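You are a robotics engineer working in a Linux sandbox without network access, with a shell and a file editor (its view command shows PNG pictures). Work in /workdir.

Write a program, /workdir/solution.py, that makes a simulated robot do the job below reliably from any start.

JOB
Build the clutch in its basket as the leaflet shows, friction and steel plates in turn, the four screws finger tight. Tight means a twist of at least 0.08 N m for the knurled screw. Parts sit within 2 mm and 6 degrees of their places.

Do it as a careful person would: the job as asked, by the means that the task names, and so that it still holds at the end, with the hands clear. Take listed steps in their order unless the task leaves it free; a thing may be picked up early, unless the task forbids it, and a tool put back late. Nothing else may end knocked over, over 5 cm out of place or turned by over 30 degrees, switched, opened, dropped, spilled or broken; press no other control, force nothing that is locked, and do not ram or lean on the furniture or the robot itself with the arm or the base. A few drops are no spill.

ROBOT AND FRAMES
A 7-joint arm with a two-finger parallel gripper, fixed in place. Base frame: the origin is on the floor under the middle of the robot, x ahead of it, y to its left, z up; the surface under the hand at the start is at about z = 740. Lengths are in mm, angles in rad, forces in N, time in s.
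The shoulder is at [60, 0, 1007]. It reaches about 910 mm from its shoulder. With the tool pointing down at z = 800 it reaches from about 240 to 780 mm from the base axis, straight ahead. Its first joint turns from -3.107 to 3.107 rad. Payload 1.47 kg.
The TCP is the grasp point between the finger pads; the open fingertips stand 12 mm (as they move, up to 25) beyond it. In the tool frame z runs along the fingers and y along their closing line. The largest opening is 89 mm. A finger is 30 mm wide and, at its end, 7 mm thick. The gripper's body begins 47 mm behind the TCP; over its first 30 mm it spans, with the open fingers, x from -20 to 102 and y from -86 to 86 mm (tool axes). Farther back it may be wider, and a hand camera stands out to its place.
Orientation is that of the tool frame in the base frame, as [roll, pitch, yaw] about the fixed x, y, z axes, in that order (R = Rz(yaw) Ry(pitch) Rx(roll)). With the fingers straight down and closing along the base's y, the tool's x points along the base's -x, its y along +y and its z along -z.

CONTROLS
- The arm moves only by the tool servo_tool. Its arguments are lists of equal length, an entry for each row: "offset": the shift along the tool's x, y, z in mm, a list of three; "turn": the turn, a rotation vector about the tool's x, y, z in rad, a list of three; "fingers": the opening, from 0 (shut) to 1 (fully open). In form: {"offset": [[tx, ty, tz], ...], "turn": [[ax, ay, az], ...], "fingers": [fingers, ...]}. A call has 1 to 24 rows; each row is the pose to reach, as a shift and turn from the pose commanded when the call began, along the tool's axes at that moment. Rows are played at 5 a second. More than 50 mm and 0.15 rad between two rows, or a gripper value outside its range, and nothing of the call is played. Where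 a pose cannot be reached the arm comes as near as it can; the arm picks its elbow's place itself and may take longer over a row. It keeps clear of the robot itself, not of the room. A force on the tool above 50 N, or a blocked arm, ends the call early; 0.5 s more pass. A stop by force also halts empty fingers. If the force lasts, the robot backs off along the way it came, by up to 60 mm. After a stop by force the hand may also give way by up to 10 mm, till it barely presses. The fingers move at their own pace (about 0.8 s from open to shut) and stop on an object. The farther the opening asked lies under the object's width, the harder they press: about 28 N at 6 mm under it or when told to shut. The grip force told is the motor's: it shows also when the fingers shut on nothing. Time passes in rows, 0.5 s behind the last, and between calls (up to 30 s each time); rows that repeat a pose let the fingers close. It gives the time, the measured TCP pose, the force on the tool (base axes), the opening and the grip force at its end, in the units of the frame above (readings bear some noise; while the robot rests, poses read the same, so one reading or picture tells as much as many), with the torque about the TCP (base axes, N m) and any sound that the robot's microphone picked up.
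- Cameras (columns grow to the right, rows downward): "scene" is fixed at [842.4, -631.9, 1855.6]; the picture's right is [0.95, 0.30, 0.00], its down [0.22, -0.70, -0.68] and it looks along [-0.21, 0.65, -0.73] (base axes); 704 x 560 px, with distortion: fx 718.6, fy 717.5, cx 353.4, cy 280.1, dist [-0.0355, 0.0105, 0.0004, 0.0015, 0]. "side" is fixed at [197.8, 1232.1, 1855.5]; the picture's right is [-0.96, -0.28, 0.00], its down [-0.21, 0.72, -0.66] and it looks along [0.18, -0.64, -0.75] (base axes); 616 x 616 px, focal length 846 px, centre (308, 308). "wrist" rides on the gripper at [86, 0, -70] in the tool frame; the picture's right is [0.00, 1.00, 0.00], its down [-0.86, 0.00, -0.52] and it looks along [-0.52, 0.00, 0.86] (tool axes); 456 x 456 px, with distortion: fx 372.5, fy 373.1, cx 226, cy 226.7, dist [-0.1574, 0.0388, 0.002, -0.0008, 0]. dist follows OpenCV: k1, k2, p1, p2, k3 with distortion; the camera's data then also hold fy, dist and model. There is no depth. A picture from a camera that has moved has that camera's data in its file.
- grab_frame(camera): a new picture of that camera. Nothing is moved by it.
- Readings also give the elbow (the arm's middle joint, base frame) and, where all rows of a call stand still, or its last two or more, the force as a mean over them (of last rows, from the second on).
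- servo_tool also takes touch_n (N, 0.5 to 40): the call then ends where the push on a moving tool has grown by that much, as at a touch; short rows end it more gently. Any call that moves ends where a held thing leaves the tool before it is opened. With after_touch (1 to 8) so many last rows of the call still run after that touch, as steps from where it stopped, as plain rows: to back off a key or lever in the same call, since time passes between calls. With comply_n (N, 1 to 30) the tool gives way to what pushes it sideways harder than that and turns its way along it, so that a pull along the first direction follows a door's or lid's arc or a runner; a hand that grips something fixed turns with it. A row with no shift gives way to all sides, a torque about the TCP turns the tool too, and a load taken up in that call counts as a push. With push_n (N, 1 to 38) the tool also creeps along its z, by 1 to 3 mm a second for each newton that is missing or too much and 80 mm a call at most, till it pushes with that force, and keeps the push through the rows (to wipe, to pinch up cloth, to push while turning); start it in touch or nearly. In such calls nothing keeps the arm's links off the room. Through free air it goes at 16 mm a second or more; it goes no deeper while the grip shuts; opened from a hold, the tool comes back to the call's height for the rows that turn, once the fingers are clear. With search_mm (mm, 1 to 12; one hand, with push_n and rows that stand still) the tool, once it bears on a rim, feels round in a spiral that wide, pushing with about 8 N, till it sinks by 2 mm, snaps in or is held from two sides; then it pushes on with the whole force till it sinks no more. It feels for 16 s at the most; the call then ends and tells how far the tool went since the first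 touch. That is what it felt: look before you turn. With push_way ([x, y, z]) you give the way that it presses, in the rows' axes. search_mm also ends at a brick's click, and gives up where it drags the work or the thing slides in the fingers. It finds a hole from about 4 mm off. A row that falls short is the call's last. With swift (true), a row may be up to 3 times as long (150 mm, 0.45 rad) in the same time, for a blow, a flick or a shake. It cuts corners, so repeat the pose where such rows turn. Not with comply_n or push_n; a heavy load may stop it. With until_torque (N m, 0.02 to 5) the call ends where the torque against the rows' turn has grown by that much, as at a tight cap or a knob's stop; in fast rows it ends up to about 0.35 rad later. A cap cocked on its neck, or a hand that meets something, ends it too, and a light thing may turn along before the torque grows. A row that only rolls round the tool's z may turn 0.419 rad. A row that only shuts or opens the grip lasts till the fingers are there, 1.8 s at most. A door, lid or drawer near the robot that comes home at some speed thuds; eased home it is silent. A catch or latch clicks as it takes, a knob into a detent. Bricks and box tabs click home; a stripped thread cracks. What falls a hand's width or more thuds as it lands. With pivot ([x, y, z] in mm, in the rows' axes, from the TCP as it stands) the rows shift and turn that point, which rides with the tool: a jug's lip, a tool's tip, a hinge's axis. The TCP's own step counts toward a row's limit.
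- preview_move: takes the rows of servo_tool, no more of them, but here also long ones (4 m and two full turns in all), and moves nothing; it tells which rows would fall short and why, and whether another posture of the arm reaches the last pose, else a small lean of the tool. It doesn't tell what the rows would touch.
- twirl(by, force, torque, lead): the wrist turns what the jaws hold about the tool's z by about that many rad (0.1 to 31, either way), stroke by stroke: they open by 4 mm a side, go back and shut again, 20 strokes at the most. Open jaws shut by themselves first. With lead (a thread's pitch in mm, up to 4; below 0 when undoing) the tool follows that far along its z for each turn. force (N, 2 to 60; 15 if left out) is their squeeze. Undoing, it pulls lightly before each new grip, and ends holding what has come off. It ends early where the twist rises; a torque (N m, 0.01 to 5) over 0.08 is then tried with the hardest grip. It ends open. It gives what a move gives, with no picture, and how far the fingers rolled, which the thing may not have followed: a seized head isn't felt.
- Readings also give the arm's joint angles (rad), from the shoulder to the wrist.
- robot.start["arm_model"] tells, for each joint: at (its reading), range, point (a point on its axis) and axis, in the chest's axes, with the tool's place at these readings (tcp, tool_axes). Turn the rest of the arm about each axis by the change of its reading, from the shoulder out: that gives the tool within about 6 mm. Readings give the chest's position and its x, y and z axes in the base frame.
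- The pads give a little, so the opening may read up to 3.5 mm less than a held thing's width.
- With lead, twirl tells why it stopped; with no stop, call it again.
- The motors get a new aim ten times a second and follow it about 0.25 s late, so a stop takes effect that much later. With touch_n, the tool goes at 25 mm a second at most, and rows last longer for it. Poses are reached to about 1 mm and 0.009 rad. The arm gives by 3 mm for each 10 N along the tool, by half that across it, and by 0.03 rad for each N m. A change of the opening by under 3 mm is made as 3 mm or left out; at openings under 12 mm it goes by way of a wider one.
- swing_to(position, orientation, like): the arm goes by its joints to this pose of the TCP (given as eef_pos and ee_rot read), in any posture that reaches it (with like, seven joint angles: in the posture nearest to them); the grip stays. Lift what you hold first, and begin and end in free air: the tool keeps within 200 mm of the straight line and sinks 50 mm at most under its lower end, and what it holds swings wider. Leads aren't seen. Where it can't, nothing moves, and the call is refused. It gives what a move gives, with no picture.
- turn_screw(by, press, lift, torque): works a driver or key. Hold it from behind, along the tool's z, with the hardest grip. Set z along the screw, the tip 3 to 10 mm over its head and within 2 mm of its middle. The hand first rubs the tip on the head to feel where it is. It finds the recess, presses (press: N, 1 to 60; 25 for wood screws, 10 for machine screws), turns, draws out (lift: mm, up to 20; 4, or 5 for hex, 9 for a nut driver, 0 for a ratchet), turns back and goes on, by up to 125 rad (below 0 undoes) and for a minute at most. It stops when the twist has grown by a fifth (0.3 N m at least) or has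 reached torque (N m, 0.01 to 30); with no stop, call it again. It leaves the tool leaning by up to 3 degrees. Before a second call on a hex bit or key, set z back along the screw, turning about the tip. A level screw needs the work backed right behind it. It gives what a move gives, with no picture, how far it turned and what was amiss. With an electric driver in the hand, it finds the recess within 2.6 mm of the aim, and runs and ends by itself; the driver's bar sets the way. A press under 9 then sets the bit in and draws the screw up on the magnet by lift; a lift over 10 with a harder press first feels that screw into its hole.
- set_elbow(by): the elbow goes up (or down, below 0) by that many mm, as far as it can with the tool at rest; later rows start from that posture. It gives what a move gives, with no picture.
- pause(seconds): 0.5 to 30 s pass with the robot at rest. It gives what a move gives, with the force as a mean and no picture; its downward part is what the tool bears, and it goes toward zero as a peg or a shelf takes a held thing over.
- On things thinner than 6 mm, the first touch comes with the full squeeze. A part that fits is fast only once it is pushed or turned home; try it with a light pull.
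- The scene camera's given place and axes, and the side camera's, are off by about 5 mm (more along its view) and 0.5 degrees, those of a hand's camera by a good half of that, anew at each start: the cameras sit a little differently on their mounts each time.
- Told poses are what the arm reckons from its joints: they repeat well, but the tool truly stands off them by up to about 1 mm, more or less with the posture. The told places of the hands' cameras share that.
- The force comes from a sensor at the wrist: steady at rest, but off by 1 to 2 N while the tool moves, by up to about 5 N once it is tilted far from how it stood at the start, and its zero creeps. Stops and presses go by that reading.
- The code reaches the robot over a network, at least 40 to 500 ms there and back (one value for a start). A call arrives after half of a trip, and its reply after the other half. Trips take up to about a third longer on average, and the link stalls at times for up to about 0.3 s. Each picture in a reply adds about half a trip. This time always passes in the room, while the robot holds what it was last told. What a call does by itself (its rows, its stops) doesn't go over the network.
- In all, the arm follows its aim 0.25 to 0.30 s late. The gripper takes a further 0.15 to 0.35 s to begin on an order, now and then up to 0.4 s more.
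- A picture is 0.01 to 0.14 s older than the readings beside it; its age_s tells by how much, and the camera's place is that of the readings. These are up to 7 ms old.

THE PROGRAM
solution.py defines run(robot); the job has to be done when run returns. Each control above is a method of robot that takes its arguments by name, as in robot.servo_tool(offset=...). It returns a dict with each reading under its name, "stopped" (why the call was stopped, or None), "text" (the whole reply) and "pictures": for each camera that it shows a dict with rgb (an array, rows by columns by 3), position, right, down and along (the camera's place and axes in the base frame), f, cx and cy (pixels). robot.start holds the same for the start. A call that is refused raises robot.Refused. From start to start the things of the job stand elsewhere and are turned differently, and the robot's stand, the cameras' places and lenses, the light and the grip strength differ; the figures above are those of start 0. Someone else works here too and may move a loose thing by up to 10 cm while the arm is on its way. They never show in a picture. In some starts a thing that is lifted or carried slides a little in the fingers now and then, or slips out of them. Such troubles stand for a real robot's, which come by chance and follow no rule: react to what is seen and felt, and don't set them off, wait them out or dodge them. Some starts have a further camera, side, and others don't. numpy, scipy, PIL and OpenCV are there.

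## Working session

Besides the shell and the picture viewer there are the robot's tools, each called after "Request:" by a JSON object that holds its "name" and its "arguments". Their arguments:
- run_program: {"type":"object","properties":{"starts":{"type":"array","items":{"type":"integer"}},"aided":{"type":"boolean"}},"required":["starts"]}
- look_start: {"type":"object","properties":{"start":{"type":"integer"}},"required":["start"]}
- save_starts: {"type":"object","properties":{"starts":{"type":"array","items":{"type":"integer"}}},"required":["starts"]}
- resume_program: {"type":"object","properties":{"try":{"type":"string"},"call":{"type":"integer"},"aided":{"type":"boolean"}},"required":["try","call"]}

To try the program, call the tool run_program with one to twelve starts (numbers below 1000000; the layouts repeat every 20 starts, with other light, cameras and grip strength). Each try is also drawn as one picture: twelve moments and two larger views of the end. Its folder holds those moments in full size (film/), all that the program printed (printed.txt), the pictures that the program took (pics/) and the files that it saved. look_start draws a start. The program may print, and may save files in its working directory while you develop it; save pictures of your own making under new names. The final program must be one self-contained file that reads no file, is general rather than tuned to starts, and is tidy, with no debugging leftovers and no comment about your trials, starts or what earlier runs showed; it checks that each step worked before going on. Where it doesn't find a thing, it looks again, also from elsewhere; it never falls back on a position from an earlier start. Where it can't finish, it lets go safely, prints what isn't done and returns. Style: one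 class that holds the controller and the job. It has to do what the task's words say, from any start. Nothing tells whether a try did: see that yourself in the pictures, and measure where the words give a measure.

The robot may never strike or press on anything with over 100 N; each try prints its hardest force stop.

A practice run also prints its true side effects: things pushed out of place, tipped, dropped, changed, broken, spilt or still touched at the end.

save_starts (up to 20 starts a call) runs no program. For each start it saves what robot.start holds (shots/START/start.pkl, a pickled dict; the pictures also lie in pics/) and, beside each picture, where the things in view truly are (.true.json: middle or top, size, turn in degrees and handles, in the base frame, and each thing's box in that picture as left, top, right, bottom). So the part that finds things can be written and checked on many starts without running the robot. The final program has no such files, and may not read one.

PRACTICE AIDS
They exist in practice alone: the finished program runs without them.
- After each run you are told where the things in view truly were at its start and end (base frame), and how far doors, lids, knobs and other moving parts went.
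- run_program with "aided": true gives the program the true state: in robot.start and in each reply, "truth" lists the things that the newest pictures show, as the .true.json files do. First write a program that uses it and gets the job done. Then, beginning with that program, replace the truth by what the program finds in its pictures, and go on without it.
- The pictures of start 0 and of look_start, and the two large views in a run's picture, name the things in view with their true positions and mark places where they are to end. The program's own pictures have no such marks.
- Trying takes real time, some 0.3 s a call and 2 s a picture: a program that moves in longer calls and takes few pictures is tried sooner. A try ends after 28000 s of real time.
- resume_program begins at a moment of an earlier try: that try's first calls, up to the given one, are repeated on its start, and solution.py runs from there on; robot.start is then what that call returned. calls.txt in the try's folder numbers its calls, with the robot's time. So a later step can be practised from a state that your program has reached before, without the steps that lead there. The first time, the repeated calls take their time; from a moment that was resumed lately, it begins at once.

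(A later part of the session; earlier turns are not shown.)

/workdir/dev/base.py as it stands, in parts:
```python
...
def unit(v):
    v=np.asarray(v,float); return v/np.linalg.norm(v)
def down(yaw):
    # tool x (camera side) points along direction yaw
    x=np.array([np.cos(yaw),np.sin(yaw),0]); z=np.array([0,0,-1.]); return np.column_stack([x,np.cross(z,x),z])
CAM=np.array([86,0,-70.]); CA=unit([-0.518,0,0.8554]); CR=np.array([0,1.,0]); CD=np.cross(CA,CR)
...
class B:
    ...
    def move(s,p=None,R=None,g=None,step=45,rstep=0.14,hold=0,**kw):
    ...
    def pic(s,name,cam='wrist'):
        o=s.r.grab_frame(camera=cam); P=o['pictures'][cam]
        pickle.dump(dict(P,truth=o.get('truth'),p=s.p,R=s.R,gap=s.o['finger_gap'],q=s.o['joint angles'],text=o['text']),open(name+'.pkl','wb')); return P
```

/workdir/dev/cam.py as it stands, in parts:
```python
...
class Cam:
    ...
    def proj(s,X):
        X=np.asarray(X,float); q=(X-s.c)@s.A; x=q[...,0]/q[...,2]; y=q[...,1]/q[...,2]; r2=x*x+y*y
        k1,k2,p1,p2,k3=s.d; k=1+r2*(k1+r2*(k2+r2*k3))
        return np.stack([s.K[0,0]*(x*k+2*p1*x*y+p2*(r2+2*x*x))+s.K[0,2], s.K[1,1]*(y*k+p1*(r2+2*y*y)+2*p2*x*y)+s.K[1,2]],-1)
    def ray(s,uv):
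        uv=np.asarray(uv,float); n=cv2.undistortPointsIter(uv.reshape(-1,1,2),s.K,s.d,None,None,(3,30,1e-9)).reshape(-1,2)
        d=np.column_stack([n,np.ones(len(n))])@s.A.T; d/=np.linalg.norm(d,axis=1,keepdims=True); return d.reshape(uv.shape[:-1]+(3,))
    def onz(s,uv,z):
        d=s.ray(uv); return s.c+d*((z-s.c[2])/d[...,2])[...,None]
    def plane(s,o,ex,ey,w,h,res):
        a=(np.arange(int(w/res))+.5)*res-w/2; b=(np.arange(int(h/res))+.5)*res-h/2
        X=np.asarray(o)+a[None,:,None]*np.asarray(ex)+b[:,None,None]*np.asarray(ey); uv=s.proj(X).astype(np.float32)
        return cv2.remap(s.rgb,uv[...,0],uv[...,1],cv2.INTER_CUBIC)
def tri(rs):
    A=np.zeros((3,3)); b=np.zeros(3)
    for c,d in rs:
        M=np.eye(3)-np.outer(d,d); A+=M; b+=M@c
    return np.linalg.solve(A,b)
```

View /workdir/v/a.png

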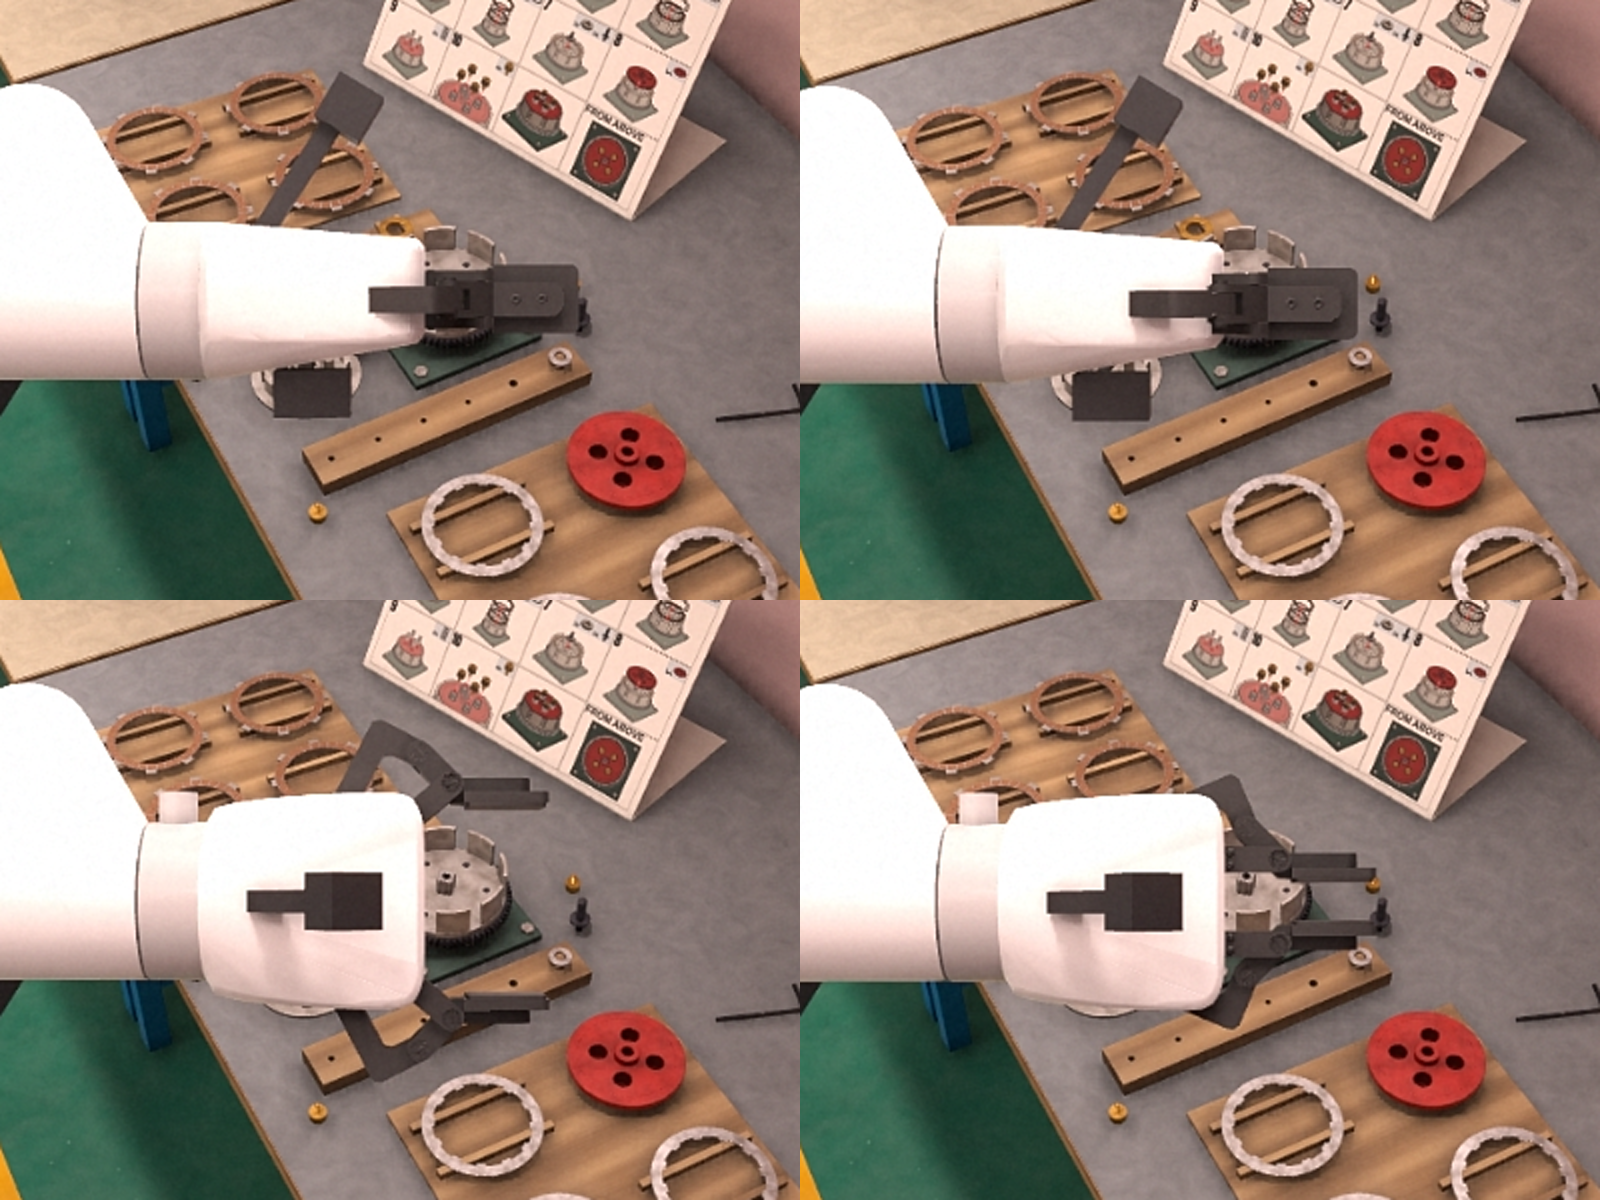

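View /workdir/v/o.png

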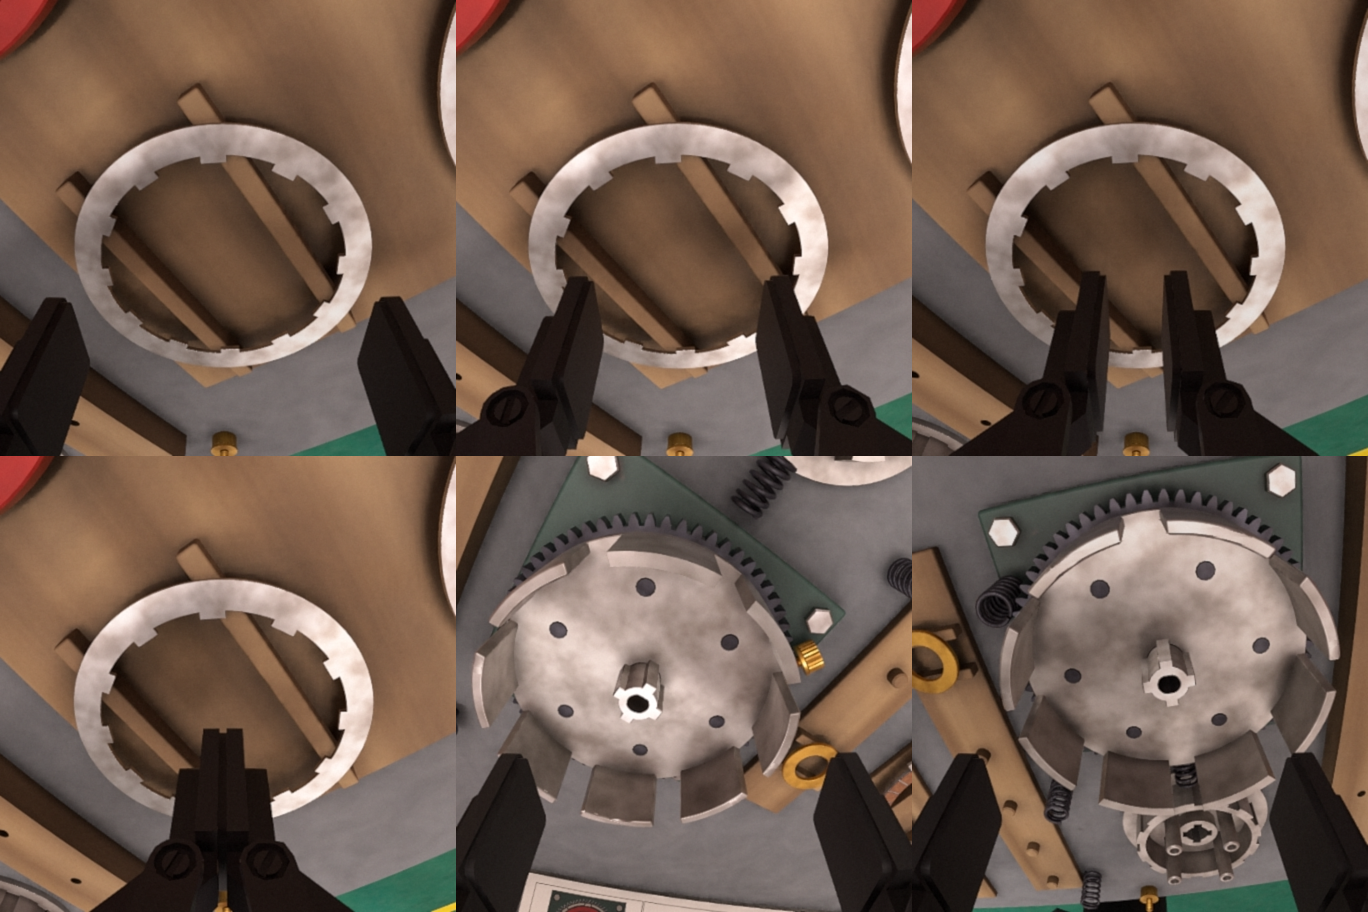

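```bash
cd /workdir; cat > dev/m2.py <<'EOF'
import sys,glob; sys.path.insert(0,'dev')
from cam import *
from base import *
from scipy.optimize import least_squares
np.set_printoptions(precision=2,suppress=True,linewidth=160)
fs=sorted(glob.glob('runs/006_start0/cal*.pkl'))+sorted(glob.glob('runs/004_start0/basket*.pkl'))
cs=[Cam(f) for f in fs]
def model(g):
    x,y,yaw,r,zf,zs=g; a=yaw+np.arange(6)*np.pi/3
    return np.vstack([np.column_stack([x+r*np.cos(a),y+r*np.sin(a),np.full(6,zf)]),[x,y,zs]])
def blob(c,X,rad):
    im=c.plane(X,[1,0,0],[0,1,0],16,16,.2).astype(np.float32).mean(2)
    t=np.zeros((45,45),np.float32); yy,xx=np.mgrid[:45,:45]-22; rr=np.hypot(xx,yy)*.2; t=np.clip((rr-rad)/.4+.5,0,1).astype(np.float32)
    s=cv2.matchTemplate(im,t,cv2.TM_CCOEFF_NORMED); j,i=np.unravel_index(s.argmax(),s.shape)
    if not(0<i<s.shape[1]-1 and 0<j<s.shape[0]-1): return None
    pk=lambda a,b,c:.5*(a-c)/(a-2*b+c)
    d=np.array([i+pk(*s[j,i-1:i+2])+22.5,j+pk(*s[j-1:j+2,i])+22.5])*.2-8
    return (c.proj(X+[*d,0]) if s.max()>.85 else None)
TC=np.column_stack([CR,CD,CA])
for mode in ['cam','eef']:
    base=[(c.c.copy(),c.A.copy()) if mode=='cam' else (c.P['p']+c.P['R']@CAM,c.P['R']@TC) for c in [Cam(f) for f in fs]]
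    def setc(e):
        for c,(c0,A0) in zip(cs,base): c.c=c0+A0@TC.T@e[:3]; c.A=A0@TC.T@Rot.from_rotvec(e[3:]/1000).as_matrix()@TC
    x=np.r_[568,366,np.radians(-45),42,768,790,np.zeros(6)]
    for it in range(5):
        setc(x[6:]); M=model(x[:6])
        obs=[(i,k,blob(c,M[k],3.6 if k<6 else 4)) for i,c in enumerate(cs) for k in range(7)]; obs=[o for o in obs if o[2] is not None]
        def res(x):
            setc(x[6:]); M=model(x[:6]); return np.r_[np.concatenate([cs[i].proj(M[k])-uv for i,k,uv in obs]),x[6:9]/30,x[9:]/50]
        x=least_squares(res,x,loss='soft_l1').x; r=res(x)[:-6].reshape(-1,2)
    print(mode,len(obs),x[:2],np.degrees(x[2]),x[3:6],x[6:],'rms',np.sqrt((r**2).mean()))
    for i in range(len(cs)):
        m=[o[0]==i for o in obs]; print('  ',fs[i][-16:],sum(m),r[m].mean(0),r[m].std(0))
EOF
python3 dev/m2.py
```

```text
Traceback (most recent call last):
  File "/workdir/dev/m2.py", line 30, in <module>
    x=least_squares(res,x,loss='soft_l1').x; r=res(x)[:-6].reshape(-1,2)
      ~~~~~~~~~~~~~^^^^^^^^^^^^^^^^^^^^^^
  File "/workdir/dev/m2.py", line 29, in res
    setc(x[6:]); M=model(x[:6]); return np.r_[np.concatenate([cs[i].proj(M[k])-uv for i,k,uv in obs]),x[6:9]/30,x[9:]/50]
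                                              ~~~~~~~~~~~~~~^^^^^^^^^^^^^^^^^^^^^^^^^^^^^^^^^^^^^^^^^
ValueError: need at least one array to concatenate
```

```bash
cd /workdir; cat > /tmp/t.py <<'EOF'
import sys,glob; sys.path.insert(0,'dev')
from cam import *
np.set_printoptions(precision=2,suppress=True,linewidth=160)
a=Cam('runs/006_start0/cal0.pkl'); b=Cam('runs/006_start0/cal3.pkl')
h=tri([(a.c,a.ray([181,247])),(b.c,b.ray([256,227]))]); print(h)
da=np.array([[189,131],[273,186],[260,265],[184,293],[110,255],[102,173]]); db=np.array([[187,133],[293,114],[349,189],[307,263],[222,276],[160,219]])
for z in [755,760,765,770,775]:
    A=a.onz(da,z); B=b.onz(db,z); print(z,A.mean(0),B.mean(0),np.linalg.norm(A-A.mean(0),axis=1).mean(),np.degrees(np.arctan2(*(A-A.mean(0))[:,1::-1].T))%60)
EOF
python3 /tmp/t.py
```

```text
[587.21 362.61 805.98]
755 [595.29 379.31 755.  ] [574.14 351.3  755.  ] 50.90144340746425 [15.41 15.25 15.24 15.36 15.78 14.99]
760 [594.15 376.51 760.  ] [576.03 353.15 760.  ] 49.4421130345438 [15.41 15.25 15.24 15.36 15.78 14.99]
765 [593.02 373.72 765.  ] [577.92 355.   765.  ] 47.982782661623396 [15.41 15.25 15.24 15.36 15.78 14.99]
770 [591.88 370.93 770.  ] [579.81 356.85 770.  ] 46.52345228870298 [15.41 15.25 15.24 15.36 15.78 14.99]
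775 [590.75 368.14 775.  ] [581.7  358.69 775.  ] 45.06412191578255 [15.41 15.25 15.24 15.36 15.78 14.99]
```

```bash
cd /workdir; sed -i 's/x=np.r_\[568,366,np.radians(-45),42,768,790/x=np.r_[587,362.6,np.radians(15.3),42,785,806/' dev/m2.py; python3 dev/m2.py 2>&1 | tail -40
```

```text
cam 89 [586.85 361.77] 14.745160132041928 [ 42.07 784.67 804.55] [ 0.4   1.95  1.21 -0.53  0.06  8.98] rms 0.23582766999789592
   _start0/cal0.pkl 7 [ 0.28 -0.08] [0.07 0.12]
   _start0/cal1.pkl 7 [-0.6  -0.14] [0.21 0.05]
   _start0/cal2.pkl 7 [0.25 0.23] [0.14 0.1 ]
   _start0/cal3.pkl 7 [ 0.1  -0.16] [0.12 0.15]
   _start0/cal4.pkl 6 [-0.16 -0.14] [0.11 0.08]
   _start0/cal5.pkl 7 [0.2  0.32] [0.03 0.09]
   _start0/cal6.pkl 7 [-0.19 -0.14] [0.1  0.15]
   asket_-45_45.pkl 7 [0.23 0.13] [0.08 0.09]
   asket_-45_60.pkl 7 [ 0.04 -0.04] [0.11 0.13]
   asket_-45_90.pkl 7 [-0.11  0.1 ] [0.16 0.06]
   basket_45_45.pkl 6 [0.1  0.17] [0.06 0.11]
   basket_45_60.pkl 7 [-0.1  -0.24] [0.07 0.13]
   basket_45_90.pkl 7 [-0.14  0.02] [0.17 0.09]
eef 89 [586.51 360.69] 14.677174218851505 [ 41.76 784.84 804.52] [ 0.26  1.66  2.68 -1.84 -0.27 10.7 ] rms 0.24992934456102286
   _start0/cal0.pkl 7 [0.39 0.01] [0.19 0.09]
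   _start0/cal1.pkl 7 [-0.15 -0.31] [0.23 0.08]
   _start0/cal2.pkl 7 [-0.13 -0.31] [0.15 0.07]
   _start0/cal3.pkl 7 [-0.36  0.23] [0.14 0.13]
   _start0/cal4.pkl 6 [0.2 0.1] [0.11 0.13]
   _start0/cal5.pkl 7 [-0.15 -0.09] [0.04 0.08]
   _start0/cal6.pkl 7 [0.03 0.21] [0.05 0.16]
   asket_-45_45.pkl 7 [ 0.16 -0.22] [0.13 0.17]
   asket_-45_60.pkl 7 [0.02 0.09] [0.13 0.09]
   asket_-45_90.pkl 7 [-0.15  0.24] [0.15 0.14]
   basket_45_45.pkl 6 [0.24 0.27] [0.13 0.2 ]
   basket_45_60.pkl 7 [0.17 0.09] [0.12 0.2 ]
   basket_45_90.pkl 7 [-0.19 -0.25] [0.19 0.12]
```

```bash
cd /workdir; cat > /tmp/t.py <<'EOF'
import sys,glob; sys.path.insert(0,'dev')
from cam import *
from base import *
np.set_printoptions(precision=2,suppress=True,linewidth=160)
TC=np.column_stack([CR,CD,CA])
for f in sorted(glob.glob('runs/006_start0/[cf]*.pkl'))[:9]+sorted(glob.glob('runs/004_start0/*.pkl'))[::2]:
    c=Cam(f); P=c.P; R=c.A@TC.T
    print(f[-16:],P['p'],c.c-R@CAM-P['p'],Rot.from_matrix(R@P['R'].T).as_rotvec()*1000)
EOF
python3 /tmp/t.py
```

```text
_start0/cal0.pkl [570.6 366.  859.8] [ 0.12  0.58 -0.39] [-0.32 -2.33 -0.94]
_start0/cal1.pkl [569.3 365.  860.2] [ 0.46  0.72 -0.4 ] [-1.7  -1.64 -0.5 ]
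_start0/cal2.pkl [570.3 364.5 860. ] [ 0.8   1.43 -0.77] [-0.53 -1.11 -1.11]
_start0/cal3.pkl [570.  365.1 860.2] [ 0.11  1.6  -0.48] [ 0.57 -1.16 -1.76]
_start0/cal4.pkl [570.2 365.1 860. ] [ 0.06  1.38 -0.49] [ 0.8  -1.55 -0.11]
_start0/cal5.pkl [570.2 364.8 859.7] [-0.5   1.23 -0.63] [ 1.63 -0.31 -0.51]
_start0/cal6.pkl [570.  365.3 859.9] [-0.28  1.03 -0.25] [-0.04 -0.24  0.03]
start0/fing0.pkl [693.8 108.4 800. ] [ 0.64  0.83 -0.6 ] [ 0.45 -1.97  0.03]
tart0/fing10.pkl [693.8 108.4 800. ] [ 0.44  1.   -0.56] [ 0.65 -1.43 -0.25]
asket_-45_45.pkl [594.3 341.4 873.2] [ 0.46  1.01 -0.73] [-0.76 -3.21 -0.55]
asket_-45_90.pkl [543.2 391.5 871.3] [ 0.54  0.97 -0.01] [-0.42 -2.59 -1.08]
basket_45_60.pkl [577.4 372.4 877.3] [ 0.11  1.31 -0.68] [-0.09 -2.04 -0.72]
/bear_20_120.pkl [675.3 302.6 823.4] [ 0.52  1.24 -0.41] [4.04 1.54 1.17]
0/fric_45_55.pkl [403.9 528.2 837.4] [-0.15  1.02 -0.93] [ 0.43 -1.96 -0.22]
0/hub_-45_40.pkl [494.3 222.1 844.9] [ 0.24  0.86 -1.06] [-0.16 -2.54 -2.18]
0/hub_-45_90.pkl [446.1 270.1 840.3] [ 0.26  0.78 -0.18] [-1.04 -2.38 -1.06]
t0/hub_45_60.pkl [474.9 245.3 849.5] [-0.22  1.18 -0.72] [ 0.95 -0.07 -1.69]
4_start0/l00.pkl [402.8 720.9 979.3] [ 0.63  1.29 -0.24] [ 2.04 -1.92  0.5 ]
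4_start0/l02.pkl [595.6 630.5 979.7] [0.2  1.37 0.33] [ 2.09 -2.51 -0.24]
4_start0/l10.pkl [389.3 690.3 915.1] [-0.26  0.93 -0.17] [ 1.15 -1.98 -2.17]
4_start0/l12.pkl [580.3 598.7 914.2] [ 0.72  0.98 -0.19] [ 2.16 -1.7  -0.16]
4_start0/l20.pkl [376.8 663.3 858.3] [ 0.63  1.32 -0.16] [ 1.76 -2.22  0.15]
4_start0/l22.pkl [567.1 573.6 856.8] [ 0.32  1.39 -0.09] [ 1.07 -1.55 -0.57]
0/pin_20_120.pkl [672.2 366.6 812.6] [ 0.42  1.32 -0.17] [ 3.68 -1.16  1.1 ]
press_15_105.pkl [755.2 202.6 823.3] [ 0.53  1.16 -0.15] [ 0.37 -1.44 -0.73]
/steel_10_62.pkl [694.6 107.9 837.9] [ 0.1   1.27 -0.65] [-0.09 -3.   -1.34]
washer_45_55.pkl [506.6 460.  829.9] [ 0.11  1.36 -1.44] [-0.19 -0.86  0.49]
```

```bash
cd /workdir; cat > dev/ms.py <<'EOF'
import sys,glob; sys.path.insert(0,'/workdir/dev')
from cam import *
from base import *
from scipy.optimize import least_squares
np.set_printoptions(precision=2,suppress=True,linewidth=160)
TC=np.column_stack([CR,CD,CA]); E0=np.array([0.4,1.95,1.21,-0.53,0.06,8.98])
def load(f,e=E0):
    c=Cam(f); R=c.A@TC.T; c.tR=R; c.tp=c.c-R@CAM; c.c=c.c+R@e[:3]; c.A=R@Rot.from_rotvec(e[3:]/1000).as_matrix()@TC
    c.f=np.sqrt(cv2.GaussianBlur(c.rgb.astype(np.float32),(0,0),.6)); return c
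def ortho(c,o,w,res,yaw=0,grid=5):
    ex=np.array([np.cos(yaw),np.sin(yaw),0]); ey=np.array([np.sin(yaw),-np.cos(yaw),0])
    im=c.plane(o,ex,ey,w,w,res).copy(); n=im.shape[0]
    for k in np.arange(-int(w/2/grid),int(w/2/grid)+1):
        for l in np.arange(-int(w/2/grid),int(w/2/grid)+1):
            i=int(round((k*grid+w/2)/res-.5)); j=int(round((l*grid+w/2)/res-.5))
            if 0<=i<n-1 and 0<=j<n-1: im[j:j+2,i:i+2]=(0,255,0) if k and l else (0,0,255)
    return im
def arc(r,z,a0=0,a1=360,n=48):
    a=np.radians(a0+(np.arange(n)+.5)/n*(a1-a0)); return np.column_stack([r*np.cos(a),r*np.sin(a),np.full(n,z),-np.sin(a),np.cos(a),0*a])
def seg(p,q,n=3):
    p=np.array(p,float);q=np.array(q,float); f=(np.arange(n)+1)/(n+1); return np.column_stack([p+f[:,None]*(q-p),np.tile(unit(q-p),(n,1))])
def rz(a): return Rot.from_rotvec([0,0,np.radians(a)]).as_matrix()
def put(E,o=(0,0,0),a=0):
    R=rz(a); return np.column_stack([E[:,:3]@R.T+o,E[:,3:]@R.T])
def rep(E,n): return np.vstack([put(E,a=360/n*i) for i in range(n)])
def find(c,E,k):
    u=c.proj(E[:,:3]); t=c.proj(E[:,:3]+.1*E[:,3:])-u; t/=np.linalg.norm(t,axis=1,keepdims=True); n=t[:,::-1]*[1,-1]
    s=np.arange(-k-1,k+1.01,.5); pr=0
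    for w in(-1,0,1):
        q=(u[:,None]+s[None,:,None]*n[:,None]+w*t[:,None]).astype(np.float32); pr=pr+cv2.remap(c.f,q[...,0],q[...,1],cv2.INTER_CUBIC)/3
    g=np.linalg.norm(pr[:,2:]-pr[:,:-2],axis=2); s=s[1:-1]
    pk=(g[:,1:-1]>g[:,:-2])&(g[:,1:-1]>=g[:,2:]); sc=np.where(pk,g[:,1:-1]*np.exp(-.5*(s[1:-1]/k)**2),0); i=sc.argmax(1)+1; r=np.arange(len(u))
    a,b,cc=g[r,i-1],g[r,i],g[r,i+1]; d=s[i]+.5*.5*(a-cc)/np.minimum(a-2*b+cc,-1e-6)
    ok=(sc.max(1)>.25)&(u>4).all(1)&(u<450).all(1)
    return u+np.where(ok,d,0)[:,None]*n,n,ok*np.minimum(b,1.5)
def fit(cs,mod,x,ks=(4,3,2,2,1.5,1.5)):
    names=list(x); v=np.array([x[k] for k in names],float); v0=v.copy()
    for k in ks:
        ob=[find(c,mod(dict(zip(names,v))),k) for c in cs]
        def res(v):
            E=mod(dict(zip(names,v))); return np.r_[np.concatenate([((c.proj(E[:,:3])-u)*n).sum(1)*np.sqrt(w) for c,(u,n,w) in zip(cs,ob)]),(v-v0)*.03]
        v=least_squares(res,v,loss='cauchy',f_scale=.4,max_nfev=8).x
    x=dict(zip(names,v)); print({k:round(float(a),2) for k,a in x.items()},'med',np.median(np.abs(res(v)[res(v)!=0])).round(2)); return x
def draw(cs,E,sc=2,nc=2,crop=None):
    out=[]
    for c in cs:
        im=cv2.resize(c.rgb,None,fx=sc,fy=sc,interpolation=cv2.INTER_CUBIC); U=(c.proj(E[:,:3])+.5)*sc-.5
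        for u in U: cv2.circle(im,(int(u[0]*8),int(u[1]*8)),8,(0,255,0),-1,cv2.LINE_AA,3)
        if crop: im=cv2.getRectSubPix(im,(crop*sc,crop*sc),tuple(map(float,(U.min(0)+U.max(0))/2)))
        out.append(im)
    tile(out,nc)
def tile(out,nc,name='o'):
    while len(out)%nc: out.append(out[0]*0)
    cv2.imwrite('/workdir/v/%s.png'%name,np.vstack([np.hstack(out[i:i+nc]) for i in range(0,len(out),nc)])[...,::-1])
EOF
cat > /tmp/t.py <<'EOF'
import sys; sys.path.insert(0,'dev')
from ms import *
R='runs/004_start0/'
y=np.radians(45)
tile([ortho(load(R+'basket_45_90.pkl'),[586.85,361.8,804.5],40,.075,y,2), ortho(load(R+'hub_-45_90.pkl'),[473,243,760],40,.075,np.radians(38),2),ortho(load(R+'washer_45_90.pkl'),[503,457,760],40,.075,y,2),
 ortho(load(R+'hub_-45_90.pkl'),[473,243,782],120,.225,np.radians(38)),ortho(load(R+'steel_10_90.pkl'),[694,108,758],120,.225,np.radians(-46)),ortho(load(R+'press_15_90.pkl'),[807,216,766],120,.225,np.radians(-41))],3)
EOF
python3 /tmp/t.py
```

```text
(no output)
```

View /workdir/v/o.png

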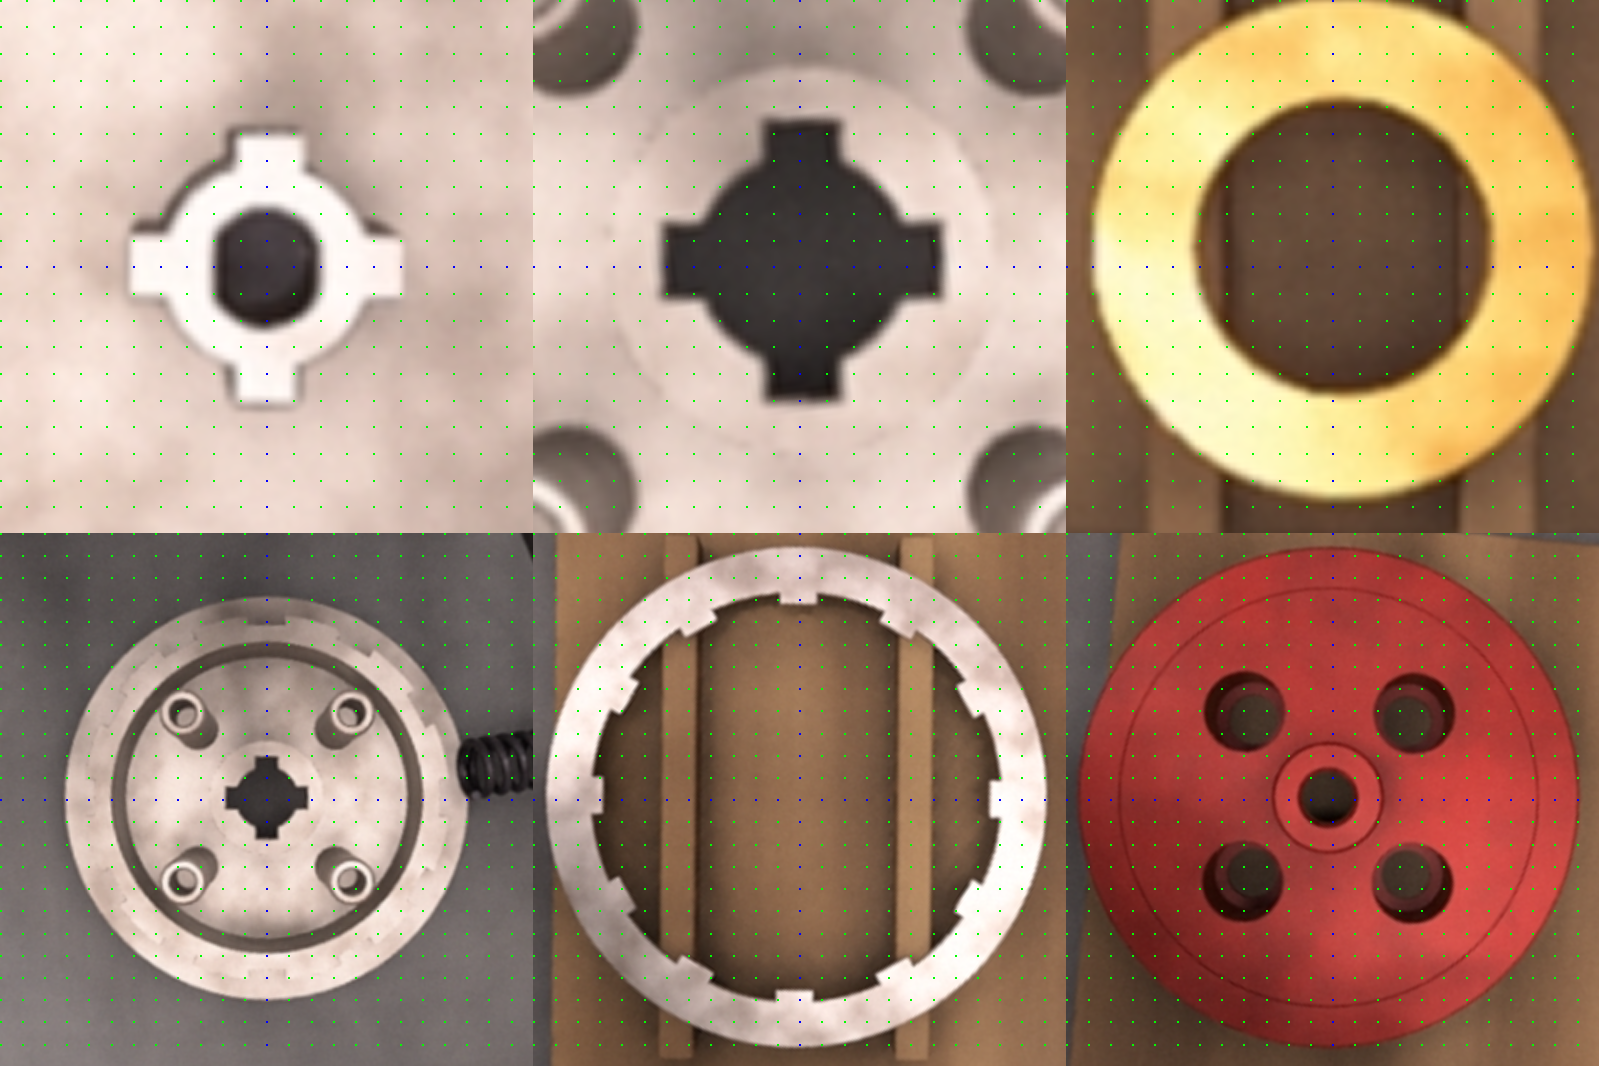

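```bash
cd /workdir; cat > /tmp/t.py <<'EOF'
import sys; sys.path.insert(0,'dev')
from ms import *
R='runs/004_start0/'
def cross(rc,rt,w,z):
    a=np.degrees(np.arcsin(w/2/rc)); x0=np.sqrt(rc*rc-w*w/4)
    return rep(np.vstack([arc(rc,z,a+5,85-a,4),seg([x0,w/2,z],[rt,w/2,z],2),seg([x0,-w/2,z],[rt,-w/2,z],2),seg([rt,-w/2,z],[rt,w/2,z])]),4)
B_=[load(f) for f in sorted(glob.glob(R+'basket*.pkl'))+sorted(glob.glob('runs/006_start0/cal*.pkl'))]
def shaft(x): return put(np.vstack([cross(x['rc'],x['rt'],x['w'],x['z']),arc(x['rh'],x['z'],n=12)]),[x['x'],x['y'],0],x['a'])
fit(B_,shaft,dict(x=586.85,y=361.8,a=45,rc=7.5,rt=10.2,w=4.8,z=804.5,rh=4.2))
def wall(x):
    z=x['z'];w=x['w']/2; ai=np.degrees(np.arcsin(w/x['ri']))
    return put(rep(np.vstack([arc(x['ri'],z,ai+2,43-ai,6),arc(x['ro'],z,ai+2,43-ai,6)]+[seg([x['ri']*np.cos(np.radians(ai)),s*w,z],[x['ro']*np.cos(np.radians(ai)),s*w,z],2) for s in(1,-1)]),8),[x['x'],x['y'],0],x['a'])
a=load(R+'basket_45_90.pkl');b=load(R+'basket_45_60.pkl')
X=tri([(a.c,a.ray(np.array([286,85])/1.2)),(b.c,b.ray(np.array([839-547,134])/1.2))]); print(X,X-[586.85,361.8,0])
x=fit(B_,wall,dict(x=586.85,y=361.8,a=45,ri=58,ro=62,w=13.5,z=X[2]))
H=[load(f) for f in sorted(glob.glob(R+'hub*.pkl'))]
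def posts(x):
    E=np.vstack([arc(x['ro'],x['z'],n=12),arc(x['ri'],x['z'],n=10)]); return put(rep(put(E,[x['r'],0,0]),4),[x['x'],x['y'],0],x['a']+45)
p=fit(H,posts,dict(x=473,y=243.2,a=38,r=27,ro=5,ri=3,z=782),ks=(3,2,2,1.5,1.5))
def bore(x): return put(np.vstack([cross(x['rc'],x['rt'],x['w'],x['z']),arc(x['rb'],x['z'],n=24)]),[x['x'],x['y'],0],x['a'])
bo=fit(H,bore,dict(x=p['x'],y=p['y'],a=p['a'],rc=7.9,rt=10.6,w=5.8,z=757,rb=15),ks=(6,4,3,2,2,1.5))
def drum(x):
    z=x['z'];w=x['w']/2; ai=np.degrees(np.arcsin(w/x['ro']))
    return put(np.vstack([rep(np.vstack([arc(x['ro'],z,ai+2,28-ai,3),seg([x['rg'],-w,z],[x['rg'],w,z])]+[seg([x['rg'],s*w,z],[x['ro'],s*w,z],1) for s in(1,-1)]),12),arc(x['ri'],z)]),[x['x'],x['y'],0],x['a'])
a=load(R+'hub_-45_90.pkl');b=load(R+'hub_-45_60.pkl')
d=fit(H,drum,dict(x=p['x'],y=p['y'],a=p['a'],ro=45.5,rg=42.5,ri=38.5,w=9.5,z=770),ks=(6,4,3,2,2,1.5))
fl=fit(H,lambda x:put(arc(x['r'],x['z']),[p['x'],p['y'],0]),dict(r=56,z=744))
draw([B_[4],H[1]],np.vstack([wall(x),posts(p),bore(bo),drum(d)]),sc=2,crop=None)
S=[load(f) for f in sorted(glob.glob(R+'steel*.pkl'))]
def steel(x):
    z=x['z'];w=x['w']/2; ai=np.degrees(np.arcsin(w/x['ri']))
    return put(np.vstack([rep(np.vstack([arc(x['ri'],z,ai+2,28-ai,3),seg([x['rg'],-w,z],[x['rg'],w,z])]+[seg([x['rg'],s*w,z],[x['ri'],s*w,z],1) for s in(1,-1)]),12),arc(x['ro'],z)]),[x['x'],x['y'],0],x['a'])
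fit(S,steel,dict(x=694,y=108,a=-46,ro=56.5,ri=46,rg=43.5,w=8.2,z=758))
F=[load(f) for f in sorted(glob.glob(R+'fric*.pkl'))]
def fric(x):
    z=x['z'];w=x['w']/2; ai=np.degrees(np.arcsin(w/x['ro']))
    return put(np.vstack([rep(np.vstack([arc(x['ro'],z,ai+2,43-ai,5),seg([x['rg'],-w,z],[x['rg'],w,z])]+[seg([x['rg'],s*w,z],[x['ro'],s*w,z],2) for s in(1,-1)]),8),arc(x['ri'],z)]),[x['x'],x['y'],0],x['a'])
fit(F,fric,dict(x=397,y=521,a=-13,ro=56.5,ri=46.5,rg=62.5,w=12,z=759))
P=[load(f) for f in sorted(glob.glob(R+'press*.pkl'))]
def pp(x): return put(np.vstack([rep(put(arc(x['rc'],x['z'],n=16),[x['r'],0,0],45-45),4),arc(x['ro'],x['z']),arc(x['rb'],x['zb'],n=20),arc(x['rh'],x['zb'],n=16)]),[x['x'],x['y'],0],x['a']+45)
fit(P,pp,dict(x=806,y=217,a=-41,ro=56.5,r=27,rc=9.3,z=766,rb=12,rh=6,zb=776))
fit([load(f) for f in glob.glob(R+'washer*.pkl')],lambda x:put(np.vstack([arc(x['ro'],x['z']),arc(x['ri'],x['z'])]),[x['x'],x['y'],0]),dict(x=503.5,y=457.5,z=760,ro=19,ri=11))
fit([load(f) for f in glob.glob(R+'bear*.pkl')],lambda x:put(np.vstack([arc(x['ro'],x['z']),arc(x['ri'],x['z'])]),[x['x'],x['y'],0]),dict(x=719,y=317,z=772,ro=12,ri=5.5))
EOF
python3 /tmp/t.py
```

```text
{'x': 586.81, 'y': 361.73, 'a': 44.45, 'rc': 7.77, 'rt': 10.11, 'w': 4.78, 'z': 804.47, 'rh': 4.08} med 0.32
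[623.43 408.44 821.59] [ 36.58  46.64 821.59]
{'x': 586.39, 'y': 361.77, 'a': 44.64, 'ri': 59.2, 'ro': 62.37, 'w': 13.37, 'z': 818.9} med 0.61
{'x': 473.0, 'y': 243.67, 'a': 38.03, 'r': 26.99, 'ro': 4.66, 'ri': 3.09, 'z': 781.31} med 0.31
{'x': 473.04, 'y': 243.68, 'a': 38.11, 'rc': 8.1, 'rt': 10.71, 'w': 5.69, 'z': 754.6, 'rb': 14.99} med 0.25
{'x': 473.02, 'y': 243.66, 'a': 38.06, 'ro': 45.64, 'rg': 43.07, 'ri': 38.87, 'w': 9.34, 'z': 764.07} med 0.27
{'r': 56.1, 'z': 743.58} med 0.29
{'x': 693.85, 'y': 109.03, 'a': -46.6, 'ro': 56.54, 'ri': 46.26, 'rg': 43.59, 'w': 8.64, 'z': 757.17} med 0.21
{'x': 397.34, 'y': 522.27, 'a': -13.22, 'ro': 57.34, 'ri': 46.08, 'rg': 62.52, 'w': 12.36, 'z': 757.98} med 0.15
{'x': 806.7, 'y': 216.8, 'a': -41.65, 'ro': 56.47, 'r': 27.02, 'rc': 9.01, 'z': 765.86, 'rb': 11.2, 'rh': 6.4, 'zb': 775.31} med 0.29
{'x': 502.53, 'y': 458.55, 'z': 758.84, 'ro': 18.91, 'ri': 11.07} med 0.19
{'x': 719.18, 'y': 318.24, 'z': 770.93, 'ro': 11.89, 'ri': 5.65} med 0.11
```

View /workdir/v/o.png

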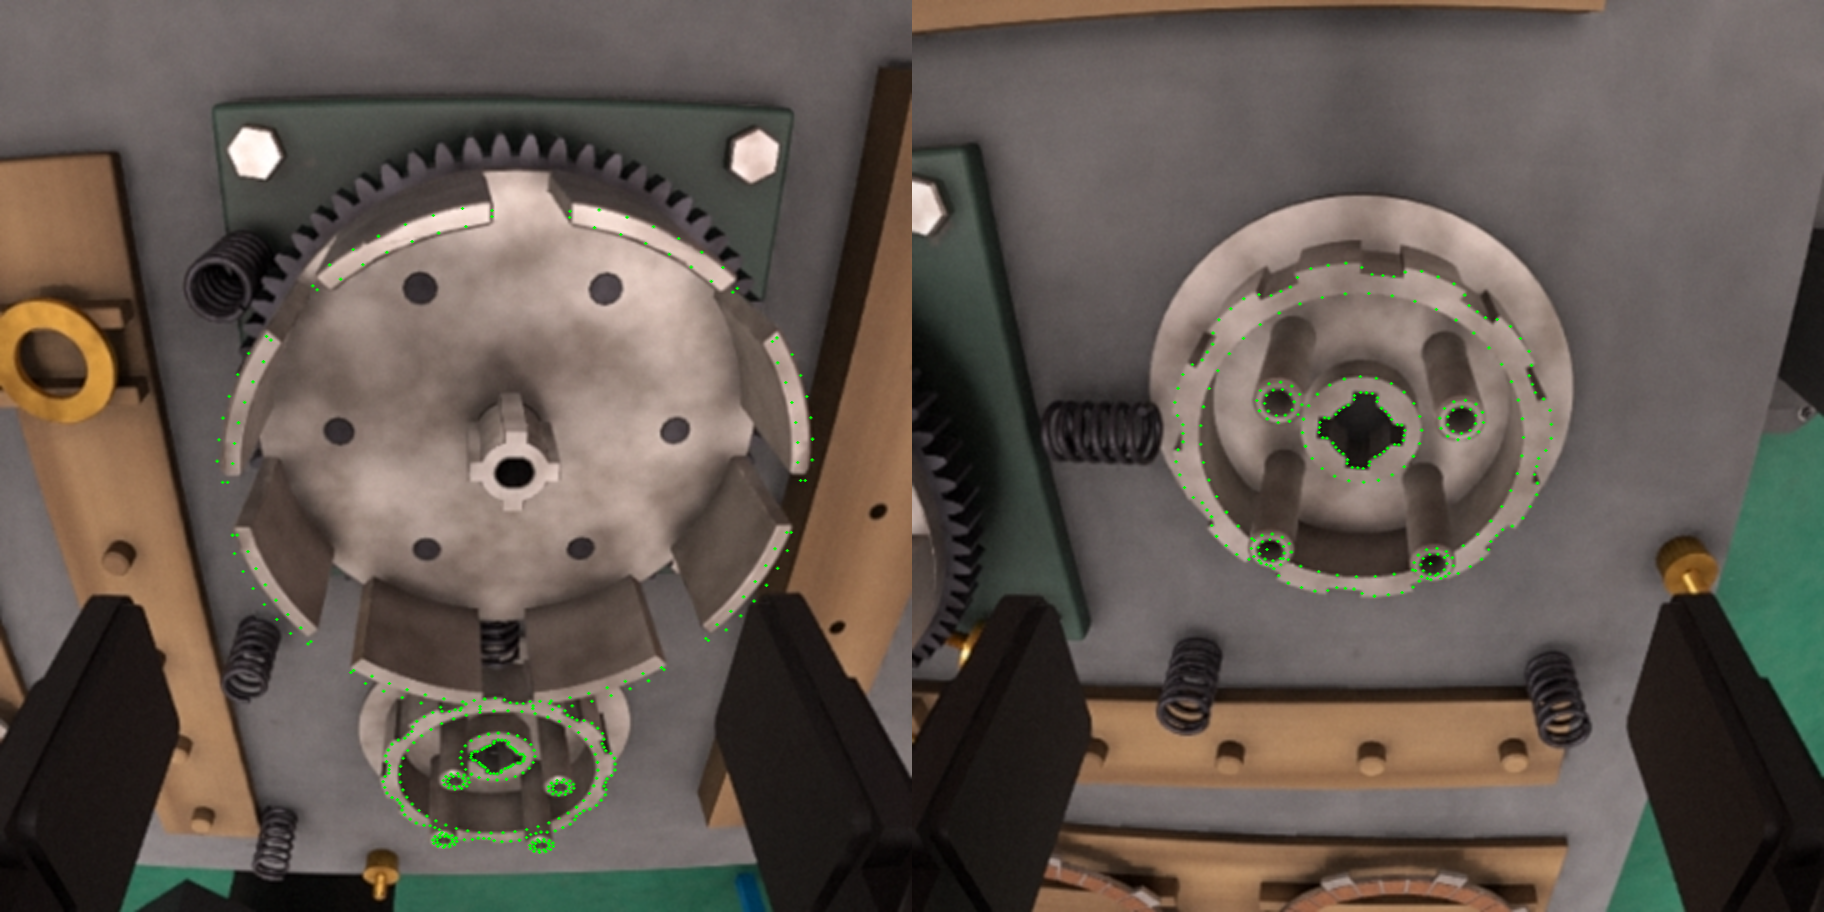

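```bash
cd /workdir; cat >> dev/base.py <<'EOF'
TC=np.column_stack([CR,CD,CA])
def tip(g): return 12+np.sqrt(55**2-(35.465-(88.8-g)/2)**2)-42.039
class C(B):
    bias=np.array([0.3,1.15,-0.5])
    def take(s,o):
        super().take(o); s.p=s.p+s.bias; return o
    def say(s,tag):
        o=s.o; print(tag,'p',s.p.round(1),'F',o['wrist_force'],'T',o['ft_torque'],'gap',o['finger_gap'],o['grasp_force'],o['stopped'],[l for l in o['text'].split('\n') if l.split(':')[0] not in ('clock','eef_pos','ee_rot','wrist_force','ft_torque','finger_gap','grasp_force','joint angles','elbow','chest position','chest axes') and not l.startswith('joints allow')])
    def grip(s,gap,n=1):
        s.g=float(np.clip(gap/88.8,0,1)); return s.take(s.r.servo_tool(offset=[[0,0,0]]*n,turn=[[0,0,0]]*n,fingers=[s.g]*n))
    def still(s,n=2,**kw):
        return s.take(s.r.servo_tool(offset=[[0,0,0]]*n,turn=[[0,0,0]]*n,fingers=[s.g]*n,**kw))
    def over(s,x,y,yaw,z=890):
        s.move([s.p[0],s.p[1],max(z,s.p[2])],s.cR); s.move([x,y,z],down(np.radians(yaw)))
    def z(s,z,**kw): return s.move([s.cp[0],s.cp[1],z],**kw)
np.set_printoptions(precision=2,suppress=True,linewidth=160)
EOF
cat > dev/e1.py <<'EOF'
def run(robot):
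    b=C(robot); X,Y=586.8,361.75
    b.move([400,330,1050],down(np.radians(130)))
    print(robot.preview_move(offset=[[0,0,100],[-600,0,100]],turn=[[0,0,0],[0,0,1]],fingers=[1,1]))
    b.over(X,Y,45); b.grip(2); b.z(836); b.z(824,touch_n=3,step=1); b.say('shaft touch'); b.take(robot.pause(seconds=.5)); b.say(' ');print(b.p[2]-tip(b.o['finger_gap']))
    b.z(870); b.over(X+20,Y-20,45);b.grip(40); b.z(815); b.z(804,touch_n=3,step=1); b.say('floor touch');print(b.p[2]-tip(b.o['finger_gap']))
    b.z(870); b.grip(48)
    b.over(502.5,458.5,135); b.z(754.5+tip(38)); b.say('w0'); b.grip(32,2); b.say('washer'); b.z(860); b.pic('w1')
    b.over(X,Y,135); b.z(835); b.pic('w2'); b.z(805,touch_n=4,step=3); b.say('w down'); b.z(b.p[2]+1); b.grip(46); b.z(870); b.pic('w3')
    b.grip(74); b.over(473.03,243.67,38.05+45); b.z(767.5+tip(63)); b.say('h0'); b.grip(50,2); b.say('hub'); b.z(900); b.still(); b.say('hub up'); b.pic('h1')
    b.over(X,Y,44.6+45,900); b.z(857); b.pic('h2'); b.z(832,touch_n=5,step=2); b.say('h down')
    b.still(2,push_n=10,search_mm=3); b.say('h search'); b.grip(72); b.z(890); b.pic('h3')
    b.grip(60); b.over(397.3,522.3,-13.2+90); b.z(754.8+tip(73)); b.say('f0'); b.grip(82,2); b.say('fric'); b.pic('f1'); b.z(860); b.say('fric up'); b.pic('f2')
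    b.over(X,Y,44.6+45); b.z(845); b.pic('f3'); b.z(828,touch_n=3,step=1); b.say('f down'); b.z(b.p[2]+2); b.pic('f4'); b.grip(68,2); b.say('rel'); b.z(880); b.pic('f5')
    b.grip(60); b.over(693.85,109.0,-46.6+90); b.z(754.8+tip(73)); b.say('s0'); b.grip(82,2); b.say('steel'); b.pic('s1'); b.z(860); b.say('steel up'); b.pic('s2')
    b.over(X,Y,44.6); b.z(845); b.pic('s3'); b.z(828,touch_n=3,step=1); b.say('s down'); b.z(b.p[2]+2); b.pic('s4'); b.grip(68,2); b.say('rel'); b.z(880); b.pic('s5')
EOF
cat dev/base.py dev/e1.py > solution.py
```

```text
(no output)
```

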